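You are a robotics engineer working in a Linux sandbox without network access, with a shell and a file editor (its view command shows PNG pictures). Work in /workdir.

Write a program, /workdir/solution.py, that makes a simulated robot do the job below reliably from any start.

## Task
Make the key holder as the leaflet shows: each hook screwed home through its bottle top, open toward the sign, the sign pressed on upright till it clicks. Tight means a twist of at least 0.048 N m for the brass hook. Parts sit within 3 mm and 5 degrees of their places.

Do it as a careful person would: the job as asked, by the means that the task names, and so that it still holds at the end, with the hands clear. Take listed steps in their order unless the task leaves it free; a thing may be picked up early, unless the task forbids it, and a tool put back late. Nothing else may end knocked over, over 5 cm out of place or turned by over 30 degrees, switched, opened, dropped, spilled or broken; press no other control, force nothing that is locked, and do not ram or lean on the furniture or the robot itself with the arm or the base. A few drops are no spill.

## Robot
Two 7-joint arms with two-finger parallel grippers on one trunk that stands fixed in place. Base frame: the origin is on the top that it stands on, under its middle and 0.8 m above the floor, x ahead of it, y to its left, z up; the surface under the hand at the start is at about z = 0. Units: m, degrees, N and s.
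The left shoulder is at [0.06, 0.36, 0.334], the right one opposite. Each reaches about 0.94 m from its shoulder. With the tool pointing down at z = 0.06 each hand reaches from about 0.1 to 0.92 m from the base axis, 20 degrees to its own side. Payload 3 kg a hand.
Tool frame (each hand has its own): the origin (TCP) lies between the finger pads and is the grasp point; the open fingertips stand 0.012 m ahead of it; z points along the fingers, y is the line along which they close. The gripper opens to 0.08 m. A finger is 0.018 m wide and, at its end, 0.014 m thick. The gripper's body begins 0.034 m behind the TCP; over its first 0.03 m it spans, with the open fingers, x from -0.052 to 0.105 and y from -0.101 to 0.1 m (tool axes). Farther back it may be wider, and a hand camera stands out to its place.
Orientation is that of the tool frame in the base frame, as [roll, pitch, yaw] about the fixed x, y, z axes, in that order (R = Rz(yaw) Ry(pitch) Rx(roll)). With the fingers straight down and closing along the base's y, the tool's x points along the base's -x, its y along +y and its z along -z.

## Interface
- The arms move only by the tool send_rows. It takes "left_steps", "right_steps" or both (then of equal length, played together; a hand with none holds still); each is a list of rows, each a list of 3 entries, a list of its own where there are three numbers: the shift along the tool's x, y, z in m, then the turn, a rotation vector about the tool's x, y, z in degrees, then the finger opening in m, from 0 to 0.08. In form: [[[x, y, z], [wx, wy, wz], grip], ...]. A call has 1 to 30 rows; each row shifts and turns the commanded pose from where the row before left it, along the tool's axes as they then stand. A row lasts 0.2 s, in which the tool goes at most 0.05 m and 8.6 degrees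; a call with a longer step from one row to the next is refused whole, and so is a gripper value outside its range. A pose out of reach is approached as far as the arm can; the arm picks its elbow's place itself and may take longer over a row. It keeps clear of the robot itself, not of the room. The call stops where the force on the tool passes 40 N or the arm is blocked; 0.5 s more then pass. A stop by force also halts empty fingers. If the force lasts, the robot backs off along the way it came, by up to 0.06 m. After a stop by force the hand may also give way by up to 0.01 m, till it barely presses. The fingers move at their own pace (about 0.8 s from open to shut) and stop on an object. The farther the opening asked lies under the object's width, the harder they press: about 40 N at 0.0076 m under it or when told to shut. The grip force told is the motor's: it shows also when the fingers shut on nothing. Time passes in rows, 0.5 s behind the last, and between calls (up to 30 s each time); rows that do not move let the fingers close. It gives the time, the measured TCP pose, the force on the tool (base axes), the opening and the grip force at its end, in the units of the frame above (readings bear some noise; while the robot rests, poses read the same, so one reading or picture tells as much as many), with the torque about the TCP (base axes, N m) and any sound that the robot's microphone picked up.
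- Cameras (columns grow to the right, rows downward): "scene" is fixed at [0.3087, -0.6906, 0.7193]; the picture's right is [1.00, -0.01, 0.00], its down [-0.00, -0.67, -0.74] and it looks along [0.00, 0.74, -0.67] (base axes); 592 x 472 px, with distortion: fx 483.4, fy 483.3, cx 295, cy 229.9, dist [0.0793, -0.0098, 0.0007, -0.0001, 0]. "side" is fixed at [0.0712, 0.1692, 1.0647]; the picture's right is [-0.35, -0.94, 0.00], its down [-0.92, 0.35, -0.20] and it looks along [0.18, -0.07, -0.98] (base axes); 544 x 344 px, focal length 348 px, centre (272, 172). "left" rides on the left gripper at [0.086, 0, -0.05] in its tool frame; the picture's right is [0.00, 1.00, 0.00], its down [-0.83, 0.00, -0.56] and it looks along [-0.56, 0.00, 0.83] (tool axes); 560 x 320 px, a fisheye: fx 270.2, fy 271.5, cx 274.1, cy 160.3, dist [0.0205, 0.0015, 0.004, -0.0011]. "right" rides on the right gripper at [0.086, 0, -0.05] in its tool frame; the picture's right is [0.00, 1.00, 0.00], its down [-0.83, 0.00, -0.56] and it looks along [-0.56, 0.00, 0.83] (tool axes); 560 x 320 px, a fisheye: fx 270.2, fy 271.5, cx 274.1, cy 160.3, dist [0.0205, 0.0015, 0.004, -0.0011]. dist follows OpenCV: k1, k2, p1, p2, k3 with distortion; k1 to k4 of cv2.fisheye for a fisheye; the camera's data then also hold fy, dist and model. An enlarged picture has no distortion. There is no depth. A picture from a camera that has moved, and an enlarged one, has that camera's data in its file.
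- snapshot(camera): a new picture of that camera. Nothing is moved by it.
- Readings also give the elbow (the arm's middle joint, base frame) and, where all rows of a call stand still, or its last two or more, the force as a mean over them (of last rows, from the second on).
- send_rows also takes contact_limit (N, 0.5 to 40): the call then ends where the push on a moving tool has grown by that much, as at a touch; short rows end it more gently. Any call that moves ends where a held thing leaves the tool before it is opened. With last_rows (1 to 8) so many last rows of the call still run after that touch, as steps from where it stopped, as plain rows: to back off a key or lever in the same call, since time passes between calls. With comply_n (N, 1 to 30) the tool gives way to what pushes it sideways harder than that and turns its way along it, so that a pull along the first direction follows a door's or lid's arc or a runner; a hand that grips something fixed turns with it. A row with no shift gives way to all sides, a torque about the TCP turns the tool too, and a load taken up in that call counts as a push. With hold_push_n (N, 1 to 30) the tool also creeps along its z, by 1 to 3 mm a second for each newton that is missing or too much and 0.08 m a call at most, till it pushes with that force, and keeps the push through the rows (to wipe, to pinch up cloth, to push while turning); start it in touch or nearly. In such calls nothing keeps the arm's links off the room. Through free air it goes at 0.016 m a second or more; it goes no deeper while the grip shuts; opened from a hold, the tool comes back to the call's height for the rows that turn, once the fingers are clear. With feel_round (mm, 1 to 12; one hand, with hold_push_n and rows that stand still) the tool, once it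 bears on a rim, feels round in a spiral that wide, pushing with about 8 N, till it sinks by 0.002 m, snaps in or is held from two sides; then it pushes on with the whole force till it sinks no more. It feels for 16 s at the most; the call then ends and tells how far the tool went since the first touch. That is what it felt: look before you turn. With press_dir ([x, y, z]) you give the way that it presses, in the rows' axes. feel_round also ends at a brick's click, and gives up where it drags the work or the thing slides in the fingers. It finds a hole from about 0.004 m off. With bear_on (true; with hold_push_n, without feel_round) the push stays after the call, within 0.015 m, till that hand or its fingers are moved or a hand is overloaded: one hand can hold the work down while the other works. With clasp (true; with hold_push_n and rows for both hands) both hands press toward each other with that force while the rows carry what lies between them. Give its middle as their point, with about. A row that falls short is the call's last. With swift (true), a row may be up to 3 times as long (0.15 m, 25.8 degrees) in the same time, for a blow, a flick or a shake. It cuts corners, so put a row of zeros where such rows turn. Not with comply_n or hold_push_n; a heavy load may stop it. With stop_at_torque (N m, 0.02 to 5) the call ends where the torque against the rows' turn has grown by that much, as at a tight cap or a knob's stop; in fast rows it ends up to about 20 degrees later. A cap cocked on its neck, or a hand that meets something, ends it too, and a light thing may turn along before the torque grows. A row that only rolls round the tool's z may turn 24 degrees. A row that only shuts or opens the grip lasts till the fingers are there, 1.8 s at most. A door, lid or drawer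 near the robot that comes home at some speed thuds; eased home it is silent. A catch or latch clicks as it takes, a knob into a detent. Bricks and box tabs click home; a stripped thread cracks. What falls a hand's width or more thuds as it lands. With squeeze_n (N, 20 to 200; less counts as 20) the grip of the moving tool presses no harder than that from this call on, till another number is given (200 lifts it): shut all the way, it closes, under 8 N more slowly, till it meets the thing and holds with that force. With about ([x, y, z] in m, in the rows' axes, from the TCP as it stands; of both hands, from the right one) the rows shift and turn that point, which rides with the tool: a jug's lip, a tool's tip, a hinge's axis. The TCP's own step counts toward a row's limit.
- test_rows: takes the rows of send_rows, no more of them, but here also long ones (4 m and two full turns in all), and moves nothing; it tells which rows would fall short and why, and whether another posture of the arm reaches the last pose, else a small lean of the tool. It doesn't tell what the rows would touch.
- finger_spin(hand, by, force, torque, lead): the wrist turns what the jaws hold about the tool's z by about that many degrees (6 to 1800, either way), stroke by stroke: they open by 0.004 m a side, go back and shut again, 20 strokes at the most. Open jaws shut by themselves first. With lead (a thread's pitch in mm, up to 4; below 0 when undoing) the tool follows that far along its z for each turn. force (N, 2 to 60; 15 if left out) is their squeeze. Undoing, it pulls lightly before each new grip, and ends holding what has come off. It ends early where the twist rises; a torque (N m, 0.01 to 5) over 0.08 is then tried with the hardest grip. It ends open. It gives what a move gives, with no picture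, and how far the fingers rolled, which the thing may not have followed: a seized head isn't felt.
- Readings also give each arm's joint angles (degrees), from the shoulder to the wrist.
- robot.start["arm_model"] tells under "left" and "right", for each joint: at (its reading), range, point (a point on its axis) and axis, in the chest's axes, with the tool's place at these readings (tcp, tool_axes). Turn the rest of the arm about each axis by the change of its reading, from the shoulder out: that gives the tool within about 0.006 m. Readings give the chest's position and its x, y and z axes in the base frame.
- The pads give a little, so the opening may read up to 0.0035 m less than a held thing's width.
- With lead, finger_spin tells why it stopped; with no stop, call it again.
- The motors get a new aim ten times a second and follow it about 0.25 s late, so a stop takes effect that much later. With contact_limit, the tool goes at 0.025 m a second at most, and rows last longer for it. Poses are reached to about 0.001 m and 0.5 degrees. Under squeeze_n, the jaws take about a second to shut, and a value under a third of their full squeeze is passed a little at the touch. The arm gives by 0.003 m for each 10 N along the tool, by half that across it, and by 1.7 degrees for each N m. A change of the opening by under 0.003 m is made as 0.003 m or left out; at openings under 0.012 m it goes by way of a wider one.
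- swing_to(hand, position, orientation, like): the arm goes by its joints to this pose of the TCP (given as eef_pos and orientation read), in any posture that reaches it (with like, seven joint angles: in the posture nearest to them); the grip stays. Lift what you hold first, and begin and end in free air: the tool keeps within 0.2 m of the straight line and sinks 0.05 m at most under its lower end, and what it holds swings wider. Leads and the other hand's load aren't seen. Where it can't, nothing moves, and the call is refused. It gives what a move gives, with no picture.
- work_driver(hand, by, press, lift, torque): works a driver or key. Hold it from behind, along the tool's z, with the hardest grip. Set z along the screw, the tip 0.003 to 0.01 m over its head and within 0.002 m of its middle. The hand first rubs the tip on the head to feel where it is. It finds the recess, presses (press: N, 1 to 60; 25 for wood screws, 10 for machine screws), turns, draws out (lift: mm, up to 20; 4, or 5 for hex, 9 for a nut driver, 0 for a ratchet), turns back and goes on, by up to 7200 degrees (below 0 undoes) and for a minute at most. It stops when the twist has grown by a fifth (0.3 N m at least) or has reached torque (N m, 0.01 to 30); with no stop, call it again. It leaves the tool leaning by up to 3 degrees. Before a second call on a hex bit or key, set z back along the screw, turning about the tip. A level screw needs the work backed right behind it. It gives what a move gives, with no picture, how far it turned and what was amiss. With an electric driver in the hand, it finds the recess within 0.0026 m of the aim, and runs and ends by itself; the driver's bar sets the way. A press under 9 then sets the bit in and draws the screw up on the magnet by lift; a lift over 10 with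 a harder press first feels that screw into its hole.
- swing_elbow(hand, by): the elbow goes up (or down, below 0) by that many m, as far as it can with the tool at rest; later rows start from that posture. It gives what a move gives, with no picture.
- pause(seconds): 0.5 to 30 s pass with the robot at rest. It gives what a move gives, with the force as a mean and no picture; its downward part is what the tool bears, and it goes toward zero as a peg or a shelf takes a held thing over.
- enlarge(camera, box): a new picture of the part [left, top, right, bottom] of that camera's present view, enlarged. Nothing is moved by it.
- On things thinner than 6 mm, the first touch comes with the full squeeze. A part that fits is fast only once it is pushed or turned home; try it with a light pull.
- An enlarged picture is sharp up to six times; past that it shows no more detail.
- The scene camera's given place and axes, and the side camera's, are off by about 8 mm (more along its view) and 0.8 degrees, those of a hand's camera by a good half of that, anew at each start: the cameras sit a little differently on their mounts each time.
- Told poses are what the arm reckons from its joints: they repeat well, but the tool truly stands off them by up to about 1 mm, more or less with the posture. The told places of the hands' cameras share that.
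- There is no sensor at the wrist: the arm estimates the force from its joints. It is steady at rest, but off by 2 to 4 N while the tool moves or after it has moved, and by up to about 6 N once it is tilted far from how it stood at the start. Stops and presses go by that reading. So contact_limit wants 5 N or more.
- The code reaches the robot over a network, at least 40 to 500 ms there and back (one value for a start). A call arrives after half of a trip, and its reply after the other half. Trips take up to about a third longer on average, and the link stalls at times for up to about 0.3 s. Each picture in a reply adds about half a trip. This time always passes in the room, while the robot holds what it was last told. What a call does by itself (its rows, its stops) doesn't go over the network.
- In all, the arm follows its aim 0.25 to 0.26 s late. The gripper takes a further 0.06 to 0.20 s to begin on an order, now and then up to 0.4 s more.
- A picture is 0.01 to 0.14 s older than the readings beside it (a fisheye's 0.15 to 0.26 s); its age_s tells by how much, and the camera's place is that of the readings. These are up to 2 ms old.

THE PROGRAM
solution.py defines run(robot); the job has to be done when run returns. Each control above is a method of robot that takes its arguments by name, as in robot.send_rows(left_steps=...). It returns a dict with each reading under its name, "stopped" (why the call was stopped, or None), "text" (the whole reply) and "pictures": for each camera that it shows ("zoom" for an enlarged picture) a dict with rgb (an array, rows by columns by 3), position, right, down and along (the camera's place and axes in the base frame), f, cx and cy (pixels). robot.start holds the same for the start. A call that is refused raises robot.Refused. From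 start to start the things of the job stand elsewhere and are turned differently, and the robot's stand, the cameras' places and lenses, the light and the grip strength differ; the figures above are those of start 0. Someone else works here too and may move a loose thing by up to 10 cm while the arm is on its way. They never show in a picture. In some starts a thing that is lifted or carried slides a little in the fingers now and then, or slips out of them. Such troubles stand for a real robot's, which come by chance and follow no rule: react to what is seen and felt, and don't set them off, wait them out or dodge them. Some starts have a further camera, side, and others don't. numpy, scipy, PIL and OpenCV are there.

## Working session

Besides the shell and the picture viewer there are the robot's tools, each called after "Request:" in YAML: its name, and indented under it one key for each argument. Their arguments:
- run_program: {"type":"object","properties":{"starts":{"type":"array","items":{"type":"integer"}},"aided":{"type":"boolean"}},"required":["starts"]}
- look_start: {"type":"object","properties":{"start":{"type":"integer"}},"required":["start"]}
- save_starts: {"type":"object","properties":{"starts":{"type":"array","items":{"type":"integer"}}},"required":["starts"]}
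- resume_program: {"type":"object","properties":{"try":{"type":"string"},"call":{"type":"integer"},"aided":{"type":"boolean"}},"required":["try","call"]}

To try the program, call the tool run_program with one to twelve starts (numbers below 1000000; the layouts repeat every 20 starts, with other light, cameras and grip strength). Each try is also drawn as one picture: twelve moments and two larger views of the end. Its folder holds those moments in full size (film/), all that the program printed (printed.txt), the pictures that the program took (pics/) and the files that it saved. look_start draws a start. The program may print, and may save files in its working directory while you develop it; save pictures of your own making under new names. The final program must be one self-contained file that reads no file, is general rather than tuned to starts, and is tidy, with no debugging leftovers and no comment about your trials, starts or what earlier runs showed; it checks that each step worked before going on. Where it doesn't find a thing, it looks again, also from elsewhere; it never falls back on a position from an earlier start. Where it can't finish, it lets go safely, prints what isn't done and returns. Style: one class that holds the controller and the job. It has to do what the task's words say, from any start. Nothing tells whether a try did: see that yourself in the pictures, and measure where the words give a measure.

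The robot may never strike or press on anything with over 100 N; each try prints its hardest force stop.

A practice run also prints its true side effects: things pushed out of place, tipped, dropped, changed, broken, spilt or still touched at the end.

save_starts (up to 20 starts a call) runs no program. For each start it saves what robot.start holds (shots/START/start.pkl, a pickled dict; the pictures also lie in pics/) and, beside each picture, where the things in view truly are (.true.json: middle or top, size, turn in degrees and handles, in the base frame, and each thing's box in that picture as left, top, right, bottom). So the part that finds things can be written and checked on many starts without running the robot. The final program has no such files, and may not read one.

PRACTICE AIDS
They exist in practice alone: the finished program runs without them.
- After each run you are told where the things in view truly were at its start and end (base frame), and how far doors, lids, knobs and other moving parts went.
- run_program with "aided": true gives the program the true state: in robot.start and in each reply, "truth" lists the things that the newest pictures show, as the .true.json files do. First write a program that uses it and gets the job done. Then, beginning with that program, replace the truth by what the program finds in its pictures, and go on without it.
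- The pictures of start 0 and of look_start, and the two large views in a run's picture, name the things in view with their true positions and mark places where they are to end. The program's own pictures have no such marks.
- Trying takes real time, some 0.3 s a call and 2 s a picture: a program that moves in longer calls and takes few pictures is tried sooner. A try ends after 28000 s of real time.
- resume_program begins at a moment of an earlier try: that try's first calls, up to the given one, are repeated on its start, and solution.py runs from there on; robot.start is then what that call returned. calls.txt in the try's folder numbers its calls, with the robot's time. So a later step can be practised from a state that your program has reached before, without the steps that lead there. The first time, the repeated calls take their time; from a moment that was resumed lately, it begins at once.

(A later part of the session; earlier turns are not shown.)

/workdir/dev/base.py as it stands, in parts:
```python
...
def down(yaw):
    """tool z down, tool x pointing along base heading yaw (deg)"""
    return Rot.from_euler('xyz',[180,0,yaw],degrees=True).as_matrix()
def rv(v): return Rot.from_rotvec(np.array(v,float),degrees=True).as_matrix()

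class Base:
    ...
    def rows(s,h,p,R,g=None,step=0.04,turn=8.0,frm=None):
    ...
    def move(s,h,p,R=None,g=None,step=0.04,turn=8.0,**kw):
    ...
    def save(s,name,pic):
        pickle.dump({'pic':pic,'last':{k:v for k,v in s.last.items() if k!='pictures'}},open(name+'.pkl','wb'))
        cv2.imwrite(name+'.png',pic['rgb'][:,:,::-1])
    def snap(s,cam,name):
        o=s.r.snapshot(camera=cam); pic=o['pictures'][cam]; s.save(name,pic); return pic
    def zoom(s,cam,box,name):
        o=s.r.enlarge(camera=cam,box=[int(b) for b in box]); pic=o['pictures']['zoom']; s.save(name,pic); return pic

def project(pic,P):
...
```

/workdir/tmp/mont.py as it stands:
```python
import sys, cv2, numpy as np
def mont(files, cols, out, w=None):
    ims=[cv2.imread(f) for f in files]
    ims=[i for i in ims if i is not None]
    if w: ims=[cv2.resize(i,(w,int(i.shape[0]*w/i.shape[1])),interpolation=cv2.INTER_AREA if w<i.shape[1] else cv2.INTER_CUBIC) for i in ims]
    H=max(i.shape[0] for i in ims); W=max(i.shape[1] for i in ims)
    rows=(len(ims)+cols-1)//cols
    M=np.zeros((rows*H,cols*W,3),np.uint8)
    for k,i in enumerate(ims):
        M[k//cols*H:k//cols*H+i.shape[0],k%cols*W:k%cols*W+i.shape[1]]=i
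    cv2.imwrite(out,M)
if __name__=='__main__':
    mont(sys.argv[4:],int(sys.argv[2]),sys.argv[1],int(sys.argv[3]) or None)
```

Request:
run_program:
  starts: [0]

```text
start 0: the program ran to its end; ended at 26 s after 25 calls; force stops 0; side effects: none; picture: runs/004_start0/film.png
truly, at the start (base frame, m): drilled red top middle [0.417, 0.331, 0.015], turned 70.0 degrees; drilled orange top middle [0.335, 0.367, 0.012], turned -54.0 degrees; drilled yellow top middle [0.199, 0.3, 0.015], turned -75.0 degrees; drilled green top middle [0.202, 0.217, 0.015], turned 52.0 degrees; drilled blue top middle [0.329, 0.286, 0.015], turned 120.0 degrees; brass hook middle [0.425, 0.16, 0.061], turned -90.0 degrees; brass hook middle [0.425, 0.085, 0.061], turned -90.0 degrees; brass hook middle [0.425, 0.01, 0.061], turned -90.0 degrees; brass hook middle [0.425, -0.065, 0.061], turned -90.0 degrees; brass hook middle [0.425, -0.14, 0.061], turned -90.0 degrees; white sign middle [0.27, -0.3, 0.016], turned -152.0 degrees; key holder leaflet middle [0.661, 0.158, 0.133], turned -78.0 degrees; wooden hanger middle [0.668, 0.649, 0.006], turned -88.0 degrees; silver top board middle [0.36, 0.645, 0.024], turned -89.0 degrees; key holder board middle [0.33, 0.01, 0.017], turned -90.0 degrees; teal plaque middle [0.295, 0.01, 0.022], turned -90.0 degrees
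truly, at the end (base frame, m): drilled red top middle [0.417, 0.331, 0.015], turned 70.0 degrees; drilled orange top middle [0.335, 0.367, 0.012], turned -54.0 degrees; drilled yellow top middle [0.199, 0.3, 0.015], turned -75.0 degrees; drilled green top middle [0.202, 0.217, 0.015], turned 52.0 degrees; drilled blue top middle [0.329, 0.286, 0.015], turned 120.0 degrees; brass hook middle [0.425, 0.16, 0.061], turned -90.0 degrees; brass hook middle [0.425, 0.085, 0.061], turned -90.0 degrees; brass hook middle [0.425, 0.01, 0.061], turned -90.0 degrees; brass hook middle [0.425, -0.065, 0.061], turned -90.0 degrees; brass hook middle [0.425, -0.14, 0.061], turned -90.0 degrees; white sign middle [0.27, -0.3, 0.016], turned -152.0 degrees; black screw middle [0.285, -0.455, 0.007], turned -24.0 degrees; black screw middle [0.252, -0.447, 0.007], turned 26.0 degrees; black screw middle [0.273, -0.461, 0.007], turned -5.0 degrees; screw tray middle [0.265, -0.475, 0.008], turned -86.0 degrees; teal plaque middle [0.295, 0.01, 0.022], turned -90.0 degrees
right t 2.4 at [ 0.4195 -0.3605  0.3292] err mm [-0.5 -0.5 -0.8] deg [-0.2 -0.2 -0. ] F [0.3, -0.4, -1.2] w 0.08
right t 6.5 at [ 0.3142 -0.3075  0.1453] err mm [14.2 -7.5 25.3] deg [0.1 0.  0.1] F [-0.2, -1.6, -2.2] w 0.08
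left t 9.9 at [0.4243 0.3296 0.2501] err mm [-0.7 -0.4  0.1] deg [-0.1  0.2  0.2] F [-0.2, 1.6, 0.5] w 0.08
left t 11.7 at [0.4258 0.2398 0.1295] err mm [ 0.8 -0.2 -0.5] deg [-0.1 -0.  -0.2] F [-1.0, 1.6, 2.1] w 0.08
left t 13.0 at [0.4644 0.2402 0.1305] err mm [-0.6  0.2  0.5] deg [0.3 0.  0.2] F [-0.4, -0.3, 1.0] w 0.08
left t 16.9 at [0.3347 0.3294 0.1995] err mm [-0.3 -0.6 -0.5] deg [ 0.2 -0.3 -0.6] F [-1.3, 1.7, 1.8] w 0.08
left t 18.1 at [0.3352 0.3291 0.0805] err mm [ 0.2 -0.9  0.5] deg [-0.   0.4  0.4] F [-0.2, 2.4, 3.0] w 0.08
left t 20.4 at [0.2988 0.1605 0.1996] err mm [-1.2  0.5 -0.4] deg [ 0.2 -0.5  0.1] F [-1.3, 2.4, 2.0] w 0.08
left t 21.9 at [0.2797 0.1603 0.0695] err mm [-0.3  0.3 -0.5] deg [-0.   0.1  0.1] F [-1.8, 1.2, 1.9] w 0.08
left t 23.8 at [0.3104 0.0297 0.0703] err mm [ 0.4 -0.3  0.3] deg [-0.3  0.1 -0.1] F [-0.3, 1.7, 0.9] w 0.08
left t 26.1 at [0.3306 0.011  0.2502] err mm [0.6 1.  0.2] deg [ 0.1 -0.2 -0.1] F [-0.7, 1.1, 0.1] w 0.08
```

```bash
cd /workdir; D=runs/004_start0; python3 tmp/mont.py tmp/a.png 4 0 $D/{sign,hookside,hookside2,orange,seat,peg,full,plaque}.png; python3 -c "
import cv2
i=cv2.imread('tmp/a.png'); cv2.imwrite('tmp/a.png',i[::-1,::-1])"
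python3 -c "
import pickle
d=pickle.load(open('runs/004_start0/sign.pkl','rb')); print(d['last']['text'])"
```

```text
clock: 6.5
left_eef_pos: [0.5258, 0.4305, 0.2621]
left_orientation: [179.9, 0.1, 180.0]
left_wrist_force: [-1.9, 2.9, 0.9]
left_torque: [-0.25, -0.22, 0.05]
left_width: 0.08
left_grip_force: 0.1
left_joint angles: [-9.9, -7.8, 1.3, 138.8, 0.2, 48.9, -8.8]
left_elbow: [0.098, 0.365, 0.6582]
right_eef_pos: [0.3142, -0.3075, 0.1453]
right_orientation: [-179.9, 0.0, 179.9]
right_wrist_force: [-0.2, -1.6, -2.2]
right_torque: [0.31, 0.13, 0.02]
right_width: 0.08
right_grip_force: 0.1
right_joint angles: [-43.3, -79.5, 81.8, 173.9, 80.7, 80.4, -37.0]
right_elbow: [-0.1092, -0.0889, 0.4029]
right hand out of reach, approached as far as the arm can: row 7 (row 7: the arm would meet the robot's body; short by 0.03 m and 0.0 degrees)
right joints allow a turn about the tool's z of: [50.0, -170.0]
chest position: [-0.0001, -0.0, 0.334]
chest axes: [[1.0, 0.0, 0.0], [0.0, 1.0, 0.0], [0.0, 0.0, 1.0]]
```

View /workdir/tmp/a.png

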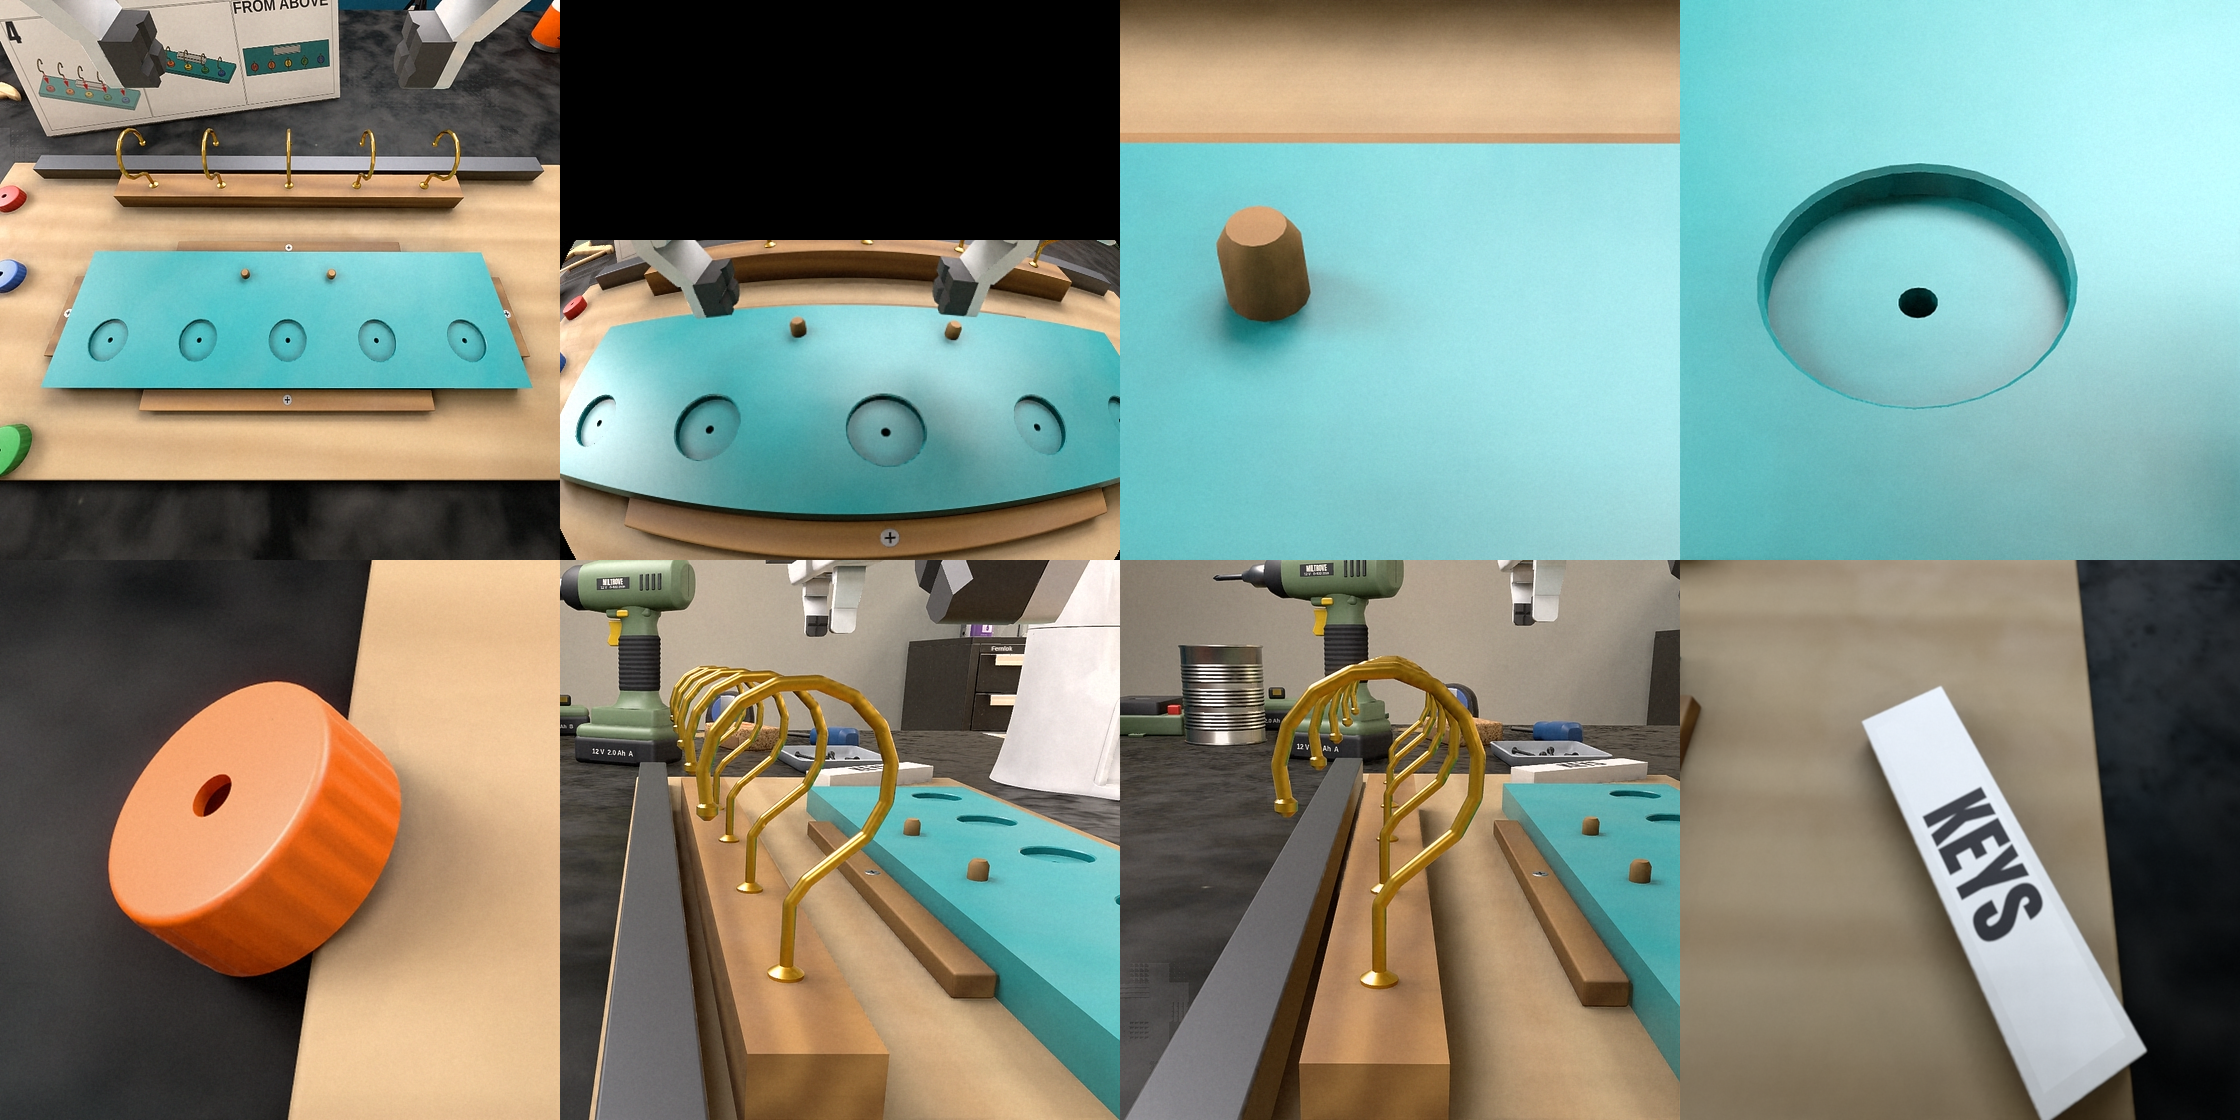

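```bash
cd /workdir; cat > dev/ex4.py <<'E'
def run(robot):
    b=Base(robot)
    b.move('right',[0.42,-0.36,0.33],down(180))
    b.move('left',[0.42,0.3,0.25],down(180))
    C=np.array([0.27,-0.02,0.025])
    views=[(180,0,0,0.10),(180,20,0,0.13),(180,-20,0,0.2),(135,0,0,0.13),(90,0,0,0.13),(45,0,0,0.13),(0,0,0,0.13),(0,20,0,0.13),(90,20,0,0.16),(180,0,20,0.13),(225,0,0,0.13),(180,0,-20,0.13)]
    for i,(yaw,pt,rl,h) in enumerate(views):
        R=down(yaw)@rv([0,pt,0])@rv([rl,0,0])
        b.move('left',C+np.array([0,0,0])-R[:,2]*h,R)
        robot.pause(seconds=0.5)
        b.snap('left',f'cal{i}')
    b.zoom('left',[200,100,350,250],'calz')
    b.move('left',[0.33,0.05,0.2],down(180))
    b.zoom('left',[340,220,460,319],'fing0')
    b.move('left',[0.33,0.05,0.2],down(180),g=0.03)
    b.zoom('left',[200,220,360,319],'fing1')
    r=b.rows('right',np.array([0.27,-0.3,0.03]),down(180),step=1,turn=1000)
    o=robot.test_rows(right_steps=r); print({k:v for k,v in o.items() if k!='pictures'})
    r=b.rows('right',np.array([0.4,-0.3,0.03]),down(180),step=1,turn=1000)
    o=robot.test_rows(right_steps=r); print({k:v for k,v in o.items() if k!='pictures'})
    # look at the left hand with the right camera
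    b.move('right',[0.33,-0.2,0.25],down(-90)@rv([0,-56,0]))
    b.zoom('right',[150,30,400,280],'hand0')
    b.move('left',[0.33,0.05,0.2],down(90),g=0.03)
    b.zoom('right',[120,10,430,310],'hand1')
    b.zoom('right',[235,90,315,170],'hand2')
    b.move('left',[0.33,0.05,0.2],down(135),g=0.08)
    b.zoom('right',[215,70,335,190],'hand3')
E
cat dev/base.py dev/ex4.py > solution.py
```

```text
(no output)
```

Request:
run_program:
  starts: [0]
  aided: true

```text
start 0: the program ran to its end; ended at 62 s after 52 calls; force stops 0; side effects: none; picture: runs/005_start0/film.png
truly, at the start (base frame, m): drilled red top middle [0.417, 0.331, 0.015], turned 70.0 degrees; drilled orange top middle [0.335, 0.367, 0.012], turned -54.0 degrees; drilled yellow top middle [0.199, 0.3, 0.015], turned -75.0 degrees; drilled green top middle [0.202, 0.217, 0.015], turned 52.0 degrees; drilled blue top middle [0.329, 0.286, 0.015], turned 120.0 degrees; brass hook middle [0.425, 0.16, 0.061], turned -90.0 degrees; brass hook middle [0.425, 0.085, 0.061], turned -90.0 degrees; brass hook middle [0.425, 0.01, 0.061], turned -90.0 degrees; brass hook middle [0.425, -0.065, 0.061], turned -90.0 degrees; brass hook middle [0.425, -0.14, 0.061], turned -90.0 degrees; white sign middle [0.27, -0.3, 0.016], turned -152.0 degrees; key holder leaflet middle [0.661, 0.158, 0.133], turned -78.0 degrees; wooden hanger middle [0.668, 0.649, 0.006], turned -88.0 degrees; silver top board middle [0.36, 0.645, 0.024], turned -89.0 degrees; key holder board middle [0.33, 0.01, 0.017], turned -90.0 degrees; teal plaque middle [0.295, 0.01, 0.022], turned -90.0 degrees
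truly, at the end (base frame, m): drilled red top middle [0.417, 0.331, 0.015], turned 70.0 degrees; drilled orange top middle [0.335, 0.367, 0.012], turned -54.0 degrees; drilled yellow top middle [0.199, 0.3, 0.015], turned -75.0 degrees; drilled green top middle [0.202, 0.217, 0.015], turned 52.0 degrees; drilled blue top middle [0.329, 0.286, 0.015], turned 120.0 degrees; brass hook middle [0.425, 0.16, 0.061], turned -90.0 degrees; brass hook middle [0.425, 0.085, 0.061], turned -90.0 degrees; brass hook middle [0.425, 0.01, 0.061], turned -90.0 degrees; brass hook middle [0.425, -0.065, 0.061], turned -90.0 degrees; brass hook middle [0.425, -0.14, 0.061], turned -90.0 degrees; white sign middle [0.27, -0.3, 0.016], turned -152.0 degrees; teal plaque middle [0.295, 0.01, 0.022], turned -90.0 degrees; key holder board middle [0.33, 0.01, 0.017], turned -90.0 degrees; cordless screwdriver middle [0.488, -0.507, 0.13], turned -28.0 degrees; key holder leaflet middle [0.661, 0.158, 0.133], turned -78.0 degrees; screw tray middle [0.265, -0.475, 0.008], turned -86.0 degrees
truly, parts that move: direction switch slides from 0 (shut) to 8 (open) mm: 0 at the start, 0 to 0 on the way, 0 at the end; screwdriver trigger slides from 0 (shut) to 8 (open) mm: -0 at the start, -0 to -0 on the way, -0 at the end
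021]}, {'name': 'drilled orange top', 'centre': [0.335, 0.367, 0.012], 'size': [0.03, 0.03, 0.012], 'yaw': -54.0, 'tilt': 29, 'foot_top_z': [-0.003, 0.027]}, {'name': 'drilled yellow top', 'centre': [0.199, 0.3, 0.015], 'size': [0.03, 0.03, 0.012], 'yaw': -75.0, 'tilt': 0, 'foot_top_z': [0.009, 0.021]}, {'name': 'drilled green top', 'centre': [0.202, 0.217, 0.015], 'size': [0.03, 0.03, 0.012], 'yaw': 52.0, 'tilt': 0, 'foot_top_z': [0.009, 0.021]}, {'name': 'drilled blue top', 'centre': [0.329, 0.286, 0.015], 'size': [0.03, 0.03, 0.012], 'yaw': 120.0, 'tilt': 0, 'foot_top_z': [0.009, 0.021]}, {'name': 'brass hook', 'centre': [0.425, 0.16, 0.061], 'size': [0.01, 0.05, 0.098], 'yaw': -90.0, 'tilt': 0, 'foot_top_z': [0.012, 0.11]}, {'name': 'brass hook', 'centre': [0.425, 0.085, 0.061], 'size': [0.01, 0.05, 0.098], 'yaw': -90.0, 'tilt': 0, 'foot_top_z': [0.012, 0.11]}, {'name': 'brass hook', 'centre': [0.425, 0.01, 0.061], 'size': [0.01, 0.05, 0.098], 'yaw': -90.0, 'tilt': 0, 'foot_top_z': [0.012, 0.11]}, {'name': 'brass hook', 'centre': [0.425, -0.065, 0.061], 'size': [0.01, 0.05, 0.098], 'yaw': -90.0, 'tilt': 0, 'foot_top_z': [0.012, 0.11]}, {'name': 'brass hook', 'centre': [0.425, -0.14, 0.061], 'size': [0.01, 0.05, 0.098], 'yaw': -90.0, 'tilt': 0, 'foot_top_z': [0.012, 0.11]}, {'name': 'white sign', 'centre': [0.27, -0.3, 0.016], 'size': [0.12, 0.03, 0.014], 'yaw': -152.0, 'tilt': 0, 'foot_top_z': [0.009, 0.023]}, {'name': 'teal plaque', 'centre': [0.295, 0.01, 0.022], 'size': [0.38, 0.11, 0.026], 'yaw': -90.0, 'tilt': 0, 'foot_top_z': [0.009, 0.035]}, {'name': 'key holder board', 'centre': [0.33, 0.01, 0.017], 'size': [0.7, 0.29, 0.033], 'yaw': -90.0, 'tilt': 0, 'foot_top_z': [0.0, 0.033]}, {'name': 'cordless screwdriver', 'centre': [0.488, -0.507, 0.13], 'size': [0.146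, 0.055, 0.172], 'yaw': -28.0, 'tilt': 180, 'foot_top_z': [0.044, 0.217]}, {'name': 'battery pack', 'centre': [0.487, -0.507, 0.03], 'size': [0.106, 0.072, 0.06], 'yaw': -28.0, 'tilt': 180, 'foot_top_z': [0.0, 0.06]}, {'name': 'key holder leaflet', 'centre': [0.661, 0.158, 0.133], 'size': [0.42, 0.193, 0.265], 'yaw': -78.0, 'tilt': 0, 'foot_top_z': [0.0, 0.265]}]}
right t 56.1 at [ 0.3288 -0.201   0.2498] err mm [-1.2 -1.  -0.2] deg [ 0.3 -0.1 -0.1] F [3.5, 1.3, -1.9] w 0.08
left t 59.3 at [0.33   0.0499 0.1997] err mm [ 0.  -0.1 -0.3] deg [-0.3  0.1  0.1] F [-0.1, 2.3, 0.8] w 0.0304
left t 61.6 at [0.3301 0.0499 0.1997] err mm [ 0.1 -0.1 -0.3] deg [ 0.1  0.2 -0.6] F [0.1, 2.0, 0.6] w 0.08
```

```bash
cd /workdir; D=runs/005_start0; cut -c1-420 $D/printed.txt | sed -n '3,20p' | cut -c1-520; python3 - <<'E'
import cv2,sys
sys.path.insert(0,'tmp')
from mont import mont
D='runs/005_start0/'
mont([D+n+'.png' for n in 'fing0 fing1 hand0 hand1 hand2 hand3'.split()],3,'tmp/a.png')
i=cv2.imread('tmp/a.png'); cv2.imwrite('tmp/a.png',i[::-1,::-1])
E
```

```text
left t 7.8 at [ 0.2685 -0.0196  0.126 ] err mm [-1.5  0.4  1. ] deg [ 0.  -0.1  0.1] F [-0.7, 1.0, 1.4] w 0.08
left t 10.3 at [ 0.3149 -0.0199  0.1479] err mm [0.4 0.1 0.7] deg [0.3 0.5 0.1] F [-1.8, 1.1, 1.9] w 0.08
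left t 13.7 at [ 0.2014 -0.0206  0.2121] err mm [-0.2 -0.6 -0.8] deg [ 0.1 -0.3  0. ] F [-0.2, 1.6, 1.1] w 0.08
left t 17.3 at [ 0.2703 -0.02    0.1551] err mm [0.3 0.  0.1] deg [-0.   0.3  0.1] F [-0.8, 1.2, 2.6] w 0.08
left t 20.5 at [ 0.2705 -0.0203  0.1544] err mm [ 0.5 -0.3 -0.6] deg [ 0.1 -0.2 -0.1] F [-1.1, 1.7, 2.1] w 0.08
left t 23.6 at [ 0.2699 -0.0199  0.1553] err mm [-0.1  0.1  0.3] deg [-0.1  0.2  0.3] F [-0.4, 0.9, 0.1] w 0.08
left t 26.8 at [ 0.2697 -0.0202  0.1545] err mm [-0.3 -0.2 -0.5] deg [-0.  -0.1 -0.2] F [-1.3, 1.2, 1.9] w 0.08
left t 29.3 at [ 0.2259 -0.0198  0.1477] err mm [0.4 0.2 0.5] deg [0.2 0.5 0.1] F [-0.6, 1.8, 0.6] w 0.08
left t 33.7 at [ 0.27   -0.0744  0.175 ] err mm [ 0.   0.3 -0.4] deg [ 0.4  0.1 -0.2] F [0.1, 1.5, 1.6] w 0.08
left t 38.3 at [0.2703 0.024  0.1466] err mm [ 0.3 -0.5 -0.6] deg [-0.  -0.3 -0.1] F [-0.3, 0.0, 3.2] w 0.08
left t 41.6 at [ 0.2696 -0.0195  0.1557] err mm [-0.4  0.5  0.7] deg [-0.   0.3  0.3] F [-0.7, 2.4, 1.5] w 0.08
left t 45.1 at [ 0.2697 -0.0652  0.1469] err mm [-0.3 -0.7 -0.3] deg [ 0.  -0.1  0.1] F [-1.6, 2.9, 1.5] w 0.08
left t 48.2 at [0.33   0.0502 0.1997] err mm [ 0.   0.2 -0.3] deg [0.1 0.3 0.1] F [-1.3, 1.1, 2.9] w 0.08
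left t 49.7 at [0.3298 0.0501 0.2   ] err mm [-0.2  0.1  0. ] deg [-0.2  0.  -0. ] F [-0.3, 0.7, 1.6] w 0.0304
{'stopped': None, 'text': "right hand would fall short: row 1 (row 1: the arm would meet the robot's body; short by 0.113 m and 0.0 degrees; another posture of the arm reaches the last pose)", 'right hand would fall short': "row 1 (row 1: the arm would meet the robot's body; short by 0.113 m and 0.0 degrees; another posture of the arm reaches the last pose)", 'truth': [{'name': 'drilled red top', 'centre': [0.417, 0.
{'stopped': None, 'text': 'every row is in reach', 'every row is in reach': '', 'truth': [{'name': 'drilled red top', 'centre': [0.417, 0.331, 0.015], 'size': [0.03, 0.03, 0.012], 'yaw': 70.0, 'tilt': 0, 'foot_top_z': [0.009, 0.021]}, {'name': 'drilled orange top', 'centre': [0.335, 0.367, 0.012], 'size': [0.03, 0.03, 0.012], 'yaw': -54.0, 'tilt': 29, 'foot_top_z': [-0.003, 0.027]}, {'name': 'drilled yellow top', 'ce
right t 56.1 at [ 0.3288 -0.201   0.2498] err mm [-1.2 -1.  -0.2] deg [ 0.3 -0.1 -0.1] F [3.5, 1.3, -1.9] w 0.08
left t 59.3 at [0.33   0.0499 0.1997] err mm [ 0.  -0.1 -0.3] deg [-0.3  0.1  0.1] F [-0.1, 2.3, 0.8] w 0.0304
```

View /workdir/tmp/a.png

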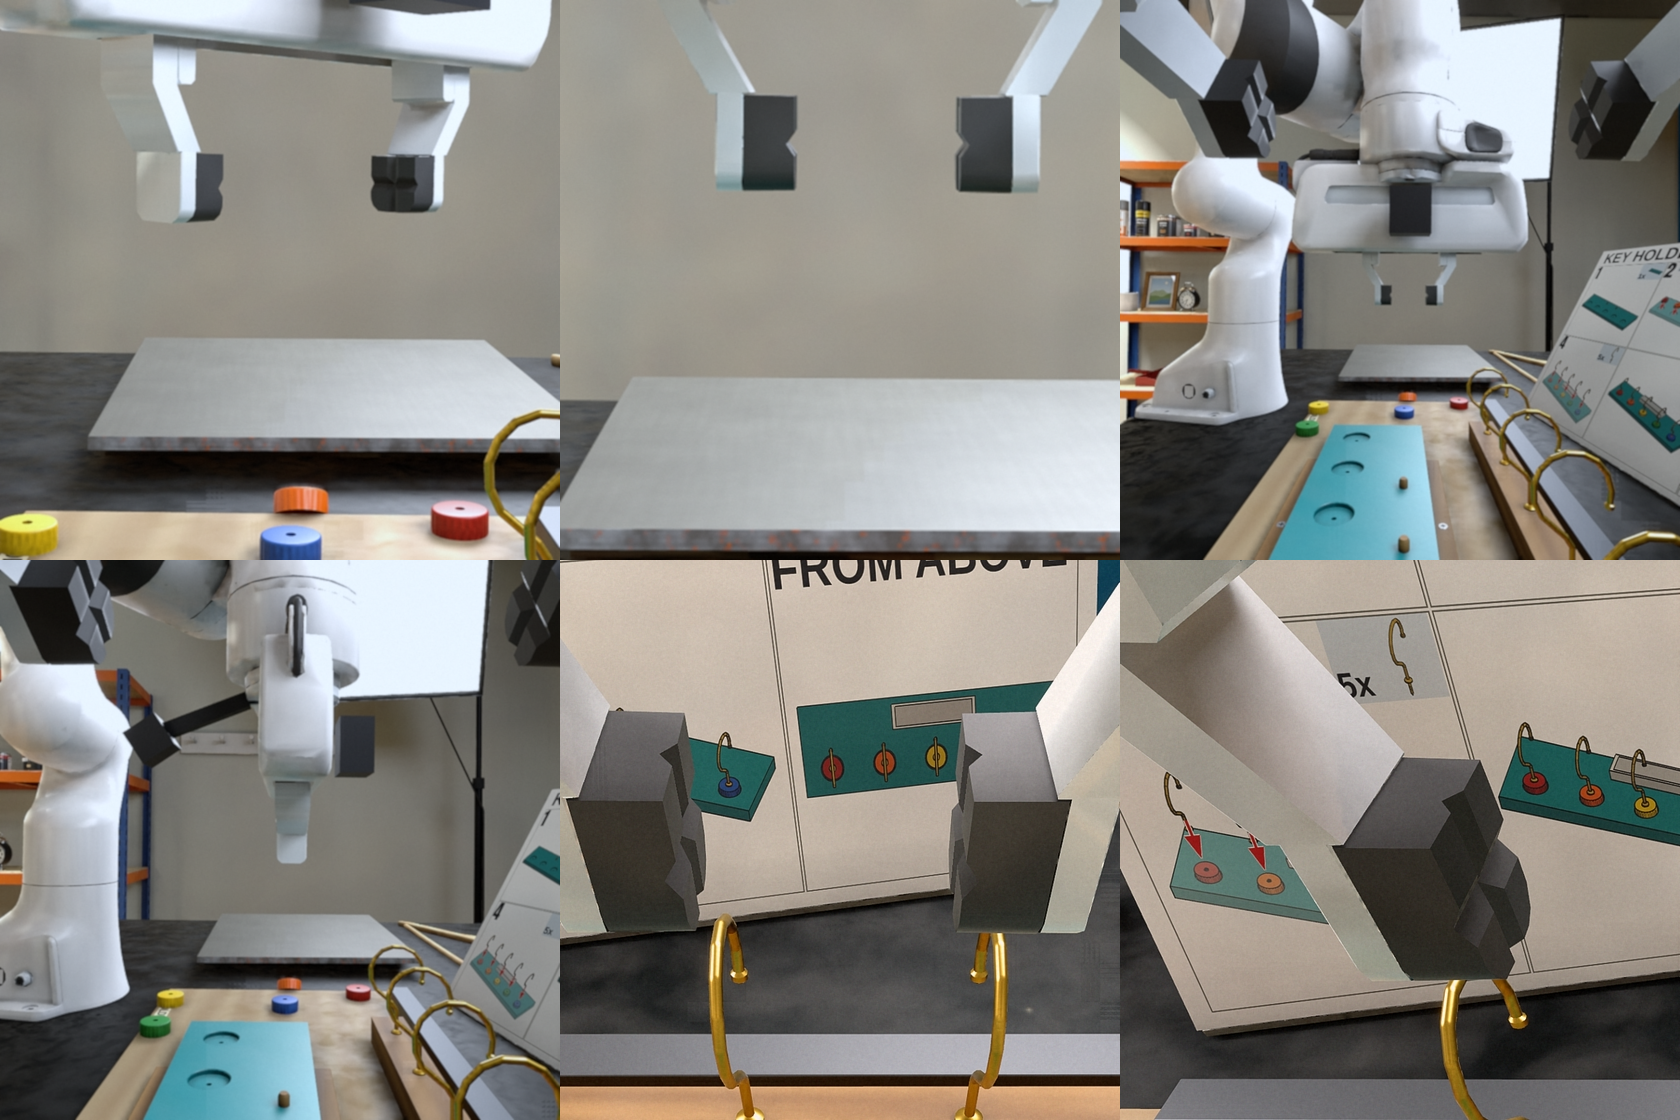

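```bash
cd /workdir; cat > dev/cal.py <<'E'
import sys; sys.path.insert(0,'dev')
from base import *
from scipy.optimize import least_squares
def load(f): 
    d=pickle.load(open(f,'rb')); return d['pic'],d['last']
def tool(last,h): return np.array(last[h+'_eef_pos']), Rot.from_euler('xyz',last[h+'_orientation'],degrees=True).as_matrix()
def fix(pic,c):
    """c: shift (3, camera axes, m), rot (3, rad, camera axes)"""
    A=np.c_[pic['right'],pic['down'],pic['along']]
    u,_,vt=np.linalg.svd(A); A=u@vt
    B=A@Rot.from_rotvec(c[3:]).as_matrix()
    return {**pic,'position':pic['position']+A@c[:3],'right':B[:,0],'down':B[:,1],'along':B[:,2]}
def dark(pic,uv,r):
    g=pic['rgb'].astype(float)[:,:,1]
    x,y=int(round(uv[0])),int(round(uv[1])); R=int(r)
    if x<R or y<R or x>=g.shape[1]-R or y>=g.shape[0]-R: return None
    w=g[y-R:y+R+1,x-R:x+R+1]
    bg=np.median(w); s=cv2.GaussianBlur(w,(0,0),1.0); j,i=np.unravel_index(s.argmin(),s.shape)
    if s.min()>0.6*bg: return None
    x,y=x-R+i,y-R+j; R=7
    w=g[y-R:y+R+1,x-R:x+R+1]
    if w.shape!=(15,15): return None
    bg=np.median(w)
    m=np.clip((bg*0.8-w)/(bg*0.8-w.min()*1.0-0.25*(bg-w.min())),0,1)
    n,l=cv2.connectedComponents((m>0).astype(np.uint8)); m*=l==l[R,R]
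    yy,xx=np.mgrid[-R:R+1,-R:R+1]
    return np.array([x+(m*xx).sum()/m.sum(),y+(m*yy).sum()/m.sum()])
if __name__=='__main__':
    P=[load(f'runs/005_start0/cal{i}.pkl') for i in range(12)]
    for pic,l in P[:3]:
        p,R=tool(l,'left'); print(R.T@(pic['position']-p), R.T@pic['along'])
    H=np.array([[0.271,0.01+0.075*k,0.023] for k in range(-2,3)]); c=np.zeros(6)
    for it in range(3):
        obs=[]
        for i,(pic,l) in enumerate(P):
            uv=project(fix(pic,c),H)
            for k in range(5):
                q=dark(pic,uv[k],9 if it==0 else 4)
                if q is not None: obs.append((i,k,q))
        def res(x):
            Hh=x[6:].reshape(5,3); F=[fix(p[0],x[:6]) for p in P]
            return np.concatenate([project(F[i],Hh[k])[0]-q for i,k,q in obs])
        r=least_squares(res,np.r_[c,H.ravel()],loss='soft_l1',f_scale=0.5,x_scale=1e-3)
        c=r.x[:6];H=r.x[6:].reshape(5,3)
        print(len(obs),'rms',np.sqrt(np.mean(r.fun**2)),np.median(abs(r.fun)),c[:3]*1e3,np.degrees(c[3:]));print(H)
    for i in range(12): print(i,[ (k,np.round(r.fun[2*n:2*n+2],1).tolist()) for n,(j,k,q) in enumerate(obs) if j==i])
    np.save('tmp/c0.npy',c)
E
python3 dev/cal.py
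```

```text
[ 0.08601212 -0.00075027 -0.0497502 ] [-5.61556295e-01  6.82620327e-04  8.27481360e-01]
[ 0.08650354 -0.00017153 -0.0497566 ] [-0.56425827  0.00294053  0.82557033]
[ 0.08645975 -0.00068708 -0.04989388] [-5.60774732e-01  7.45097055e-04  8.27979392e-01]
49 rms 2.0026625796268993 0.16896488452698577 [-4.78370651 -0.74864294  0.15697143] [0.18395288 0.07712547 0.32466237]
[[ 0.27215281 -0.1409571   0.0228382 ]
 [ 0.27275784 -0.06596883  0.02247907]
 [ 0.27325925  0.00939704  0.02265042]
 [ 0.27372812  0.08475909  0.02292084]
 [ 0.27452408  0.16132387  0.02316317]]
50 rms 0.1768306979464795 0.12722656966362678 [-3.35522092 -0.89156779  0.43221252] [ 0.17614198 -0.31380567  0.33155058]
[[ 0.27194294 -0.14105378  0.02251128]
 [ 0.27266137 -0.06590571  0.02238355]
 [ 0.27332251  0.00936591  0.02247009]
 [ 0.27395361  0.084643    0.02260906]
 [ 0.2746224   0.16011378  0.0226057 ]]
50 rms 0.1768306979464795 0.12722656966362678 [-3.35522092 -0.89156779  0.43221252] [ 0.17614198 -0.31380567  0.33155058]
[[ 0.27194294 -0.14105378  0.02251128]
 [ 0.27266137 -0.06590571  0.02238355]
 [ 0.27332251  0.00936591  0.02247009]
 [ 0.27395361  0.084643    0.02260906]
 [ 0.2746224   0.16011378  0.0226057 ]]
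0 [(0, [0.2, 0.2]), (1, [0.3, 0.1]), (2, [0.2, 0.2]), (3, [0.1, 0.2]), (4, [0.2, -0.0])]
1 [(0, [-0.3, -0.2]), (1, [-0.5, -0.0]), (2, [-0.4, -0.1]), (3, [-0.2, 0.0]), (4, [-0.1, 0.0])]
2 [(0, [0.1, 0.2]), (1, [0.3, 0.1]), (2, [0.4, 0.0]), (3, [0.4, -0.2])]
3 [(0, [0.1, 0.2]), (1, [0.1, 0.4]), (2, [-0.0, 0.2]), (3, [0.1, 0.1])]
4 [(1, [-0.1, -0.1]), (2, [-0.3, -0.2])]
5 [(0, [-0.1, -0.1]), (1, [0.0, 0.2]), (2, [-0.1, 0.0]), (3, [-0.2, 0.0])]
6 [(0, [-0.4, -0.1]), (1, [-0.1, -0.1]), (2, [0.2, -0.1]), (3, [0.2, 0.0]), (4, [-0.1, 0.1])]
7 [(0, [-0.0, -0.0]), (1, [0.0, -0.3]), (2, [0.1, -0.3]), (3, [0.1, -0.1]), (4, [0.0, -0.1])]
8 [(0, [-0.2, 0.1]), (1, [-0.2, 0.2]), (2, [-0.2, 0.1])]
9 [(0, [0.1, -0.0]), (1, [0.2, -0.1]), (2, [0.2, 0.1]), (3, [0.1, 0.1]), (4, [-0.1, -0.1])]
10 [(0, [-0.1, -0.1]), (1, [0.2, -0.2]), (2, [0.2, -0.2]), (3, [0.1, -0.2])]
11 [(0, [-0.3, -0.0]), (1, [-0.1, -0.1]), (2, [-0.0, 0.1]), (3, [-0.0, -0.0])]
```

```bash
cd /workdir; cat > tmp/meas.py <<'E'
import sys; sys.path.insert(0,'dev')
from cal import *
c=np.load('tmp/c0.npy')
def rect(pic,o,ex,ey,w,h,s):
    """image of plane: origin o at the top-left, ex right, ey down, s m/px"""
    yy,xx=np.mgrid[0:int(h/s),0:int(w/s)]
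    P=np.array(o)+xx[...,None]*s*np.array(ex)+yy[...,None]*s*np.array(ey)
    uv=project(pic,P.reshape(-1,3)).reshape(*xx.shape,2).astype(np.float32)
    return cv2.remap(pic['rgb'],uv[...,0],uv[...,1],cv2.INTER_LINEAR)[:,:,::-1].copy()
def grid(im,s,step,x0,sx,y0,sy):
    n=step/s
    for k in range(int(im.shape[1]/n)+1):
        cv2.line(im,(int(k*n),0),(int(k*n),im.shape[0]),(255,255,255),1); cv2.putText(im,'%.0f'%((x0+sx*k*step)*1e3),(int(k*n)+2,12),0,0.4,(0,0,255),1)
    for k in range(int(im.shape[0]/n)+1):
        cv2.line(im,(0,int(k*n)),(im.shape[1],int(k*n)),(255,255,255),1); cv2.putText(im,'%.0f'%((y0+sy*k*step)*1e3),(2,int(k*n)+12),0,0.4,(0,0,255),1)
    return im
if __name__=='__main__':
    D='runs/004_start0/'
    A=[]
    for n in ('hookside','hookside2'):
        pic=fix(load(D+n+'.pkl')[0],c)
        A.append(grid(rect(pic,[0.39,0.16,0.12],[1,0,0],[0,0,-1],0.07,0.1,0.000125),0.000125,0.01,0.39,1,0.12,-1))
    pic=fix(load(D+'seat.pkl')[0],c)
    s=grid(rect(pic,[0.30,0.185,0.027],[0,-1,0],[-1,0,0],0.05,0.05,0.000125),0.000125,0.005,0.185,-1,0.30,-1)
    pic=fix(load(D+'peg.pkl')[0],c)
    p=grid(rect(pic,[0.36,0.07,0.035],[0,-1,0],[-1,0,0],0.05,0.05,0.000125),0.000125,0.005,0.07,-1,0.36,-1)
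    cv2.imwrite('tmp/a.png',np.hstack(A+[np.vstack([s,p])]))
    pic=fix(load(D+'plaque.pkl')[0],c)
    cv2.imwrite('tmp/b.png',grid(rect(pic,[0.49,0.33,0.027],[0,-1,0],[-1,0,0],0.64,0.32,0.0004),0.0004,0.02,0.33,-1,0.49,-1))
E
python3 tmp/meas.py
```

```text
(no output)
```

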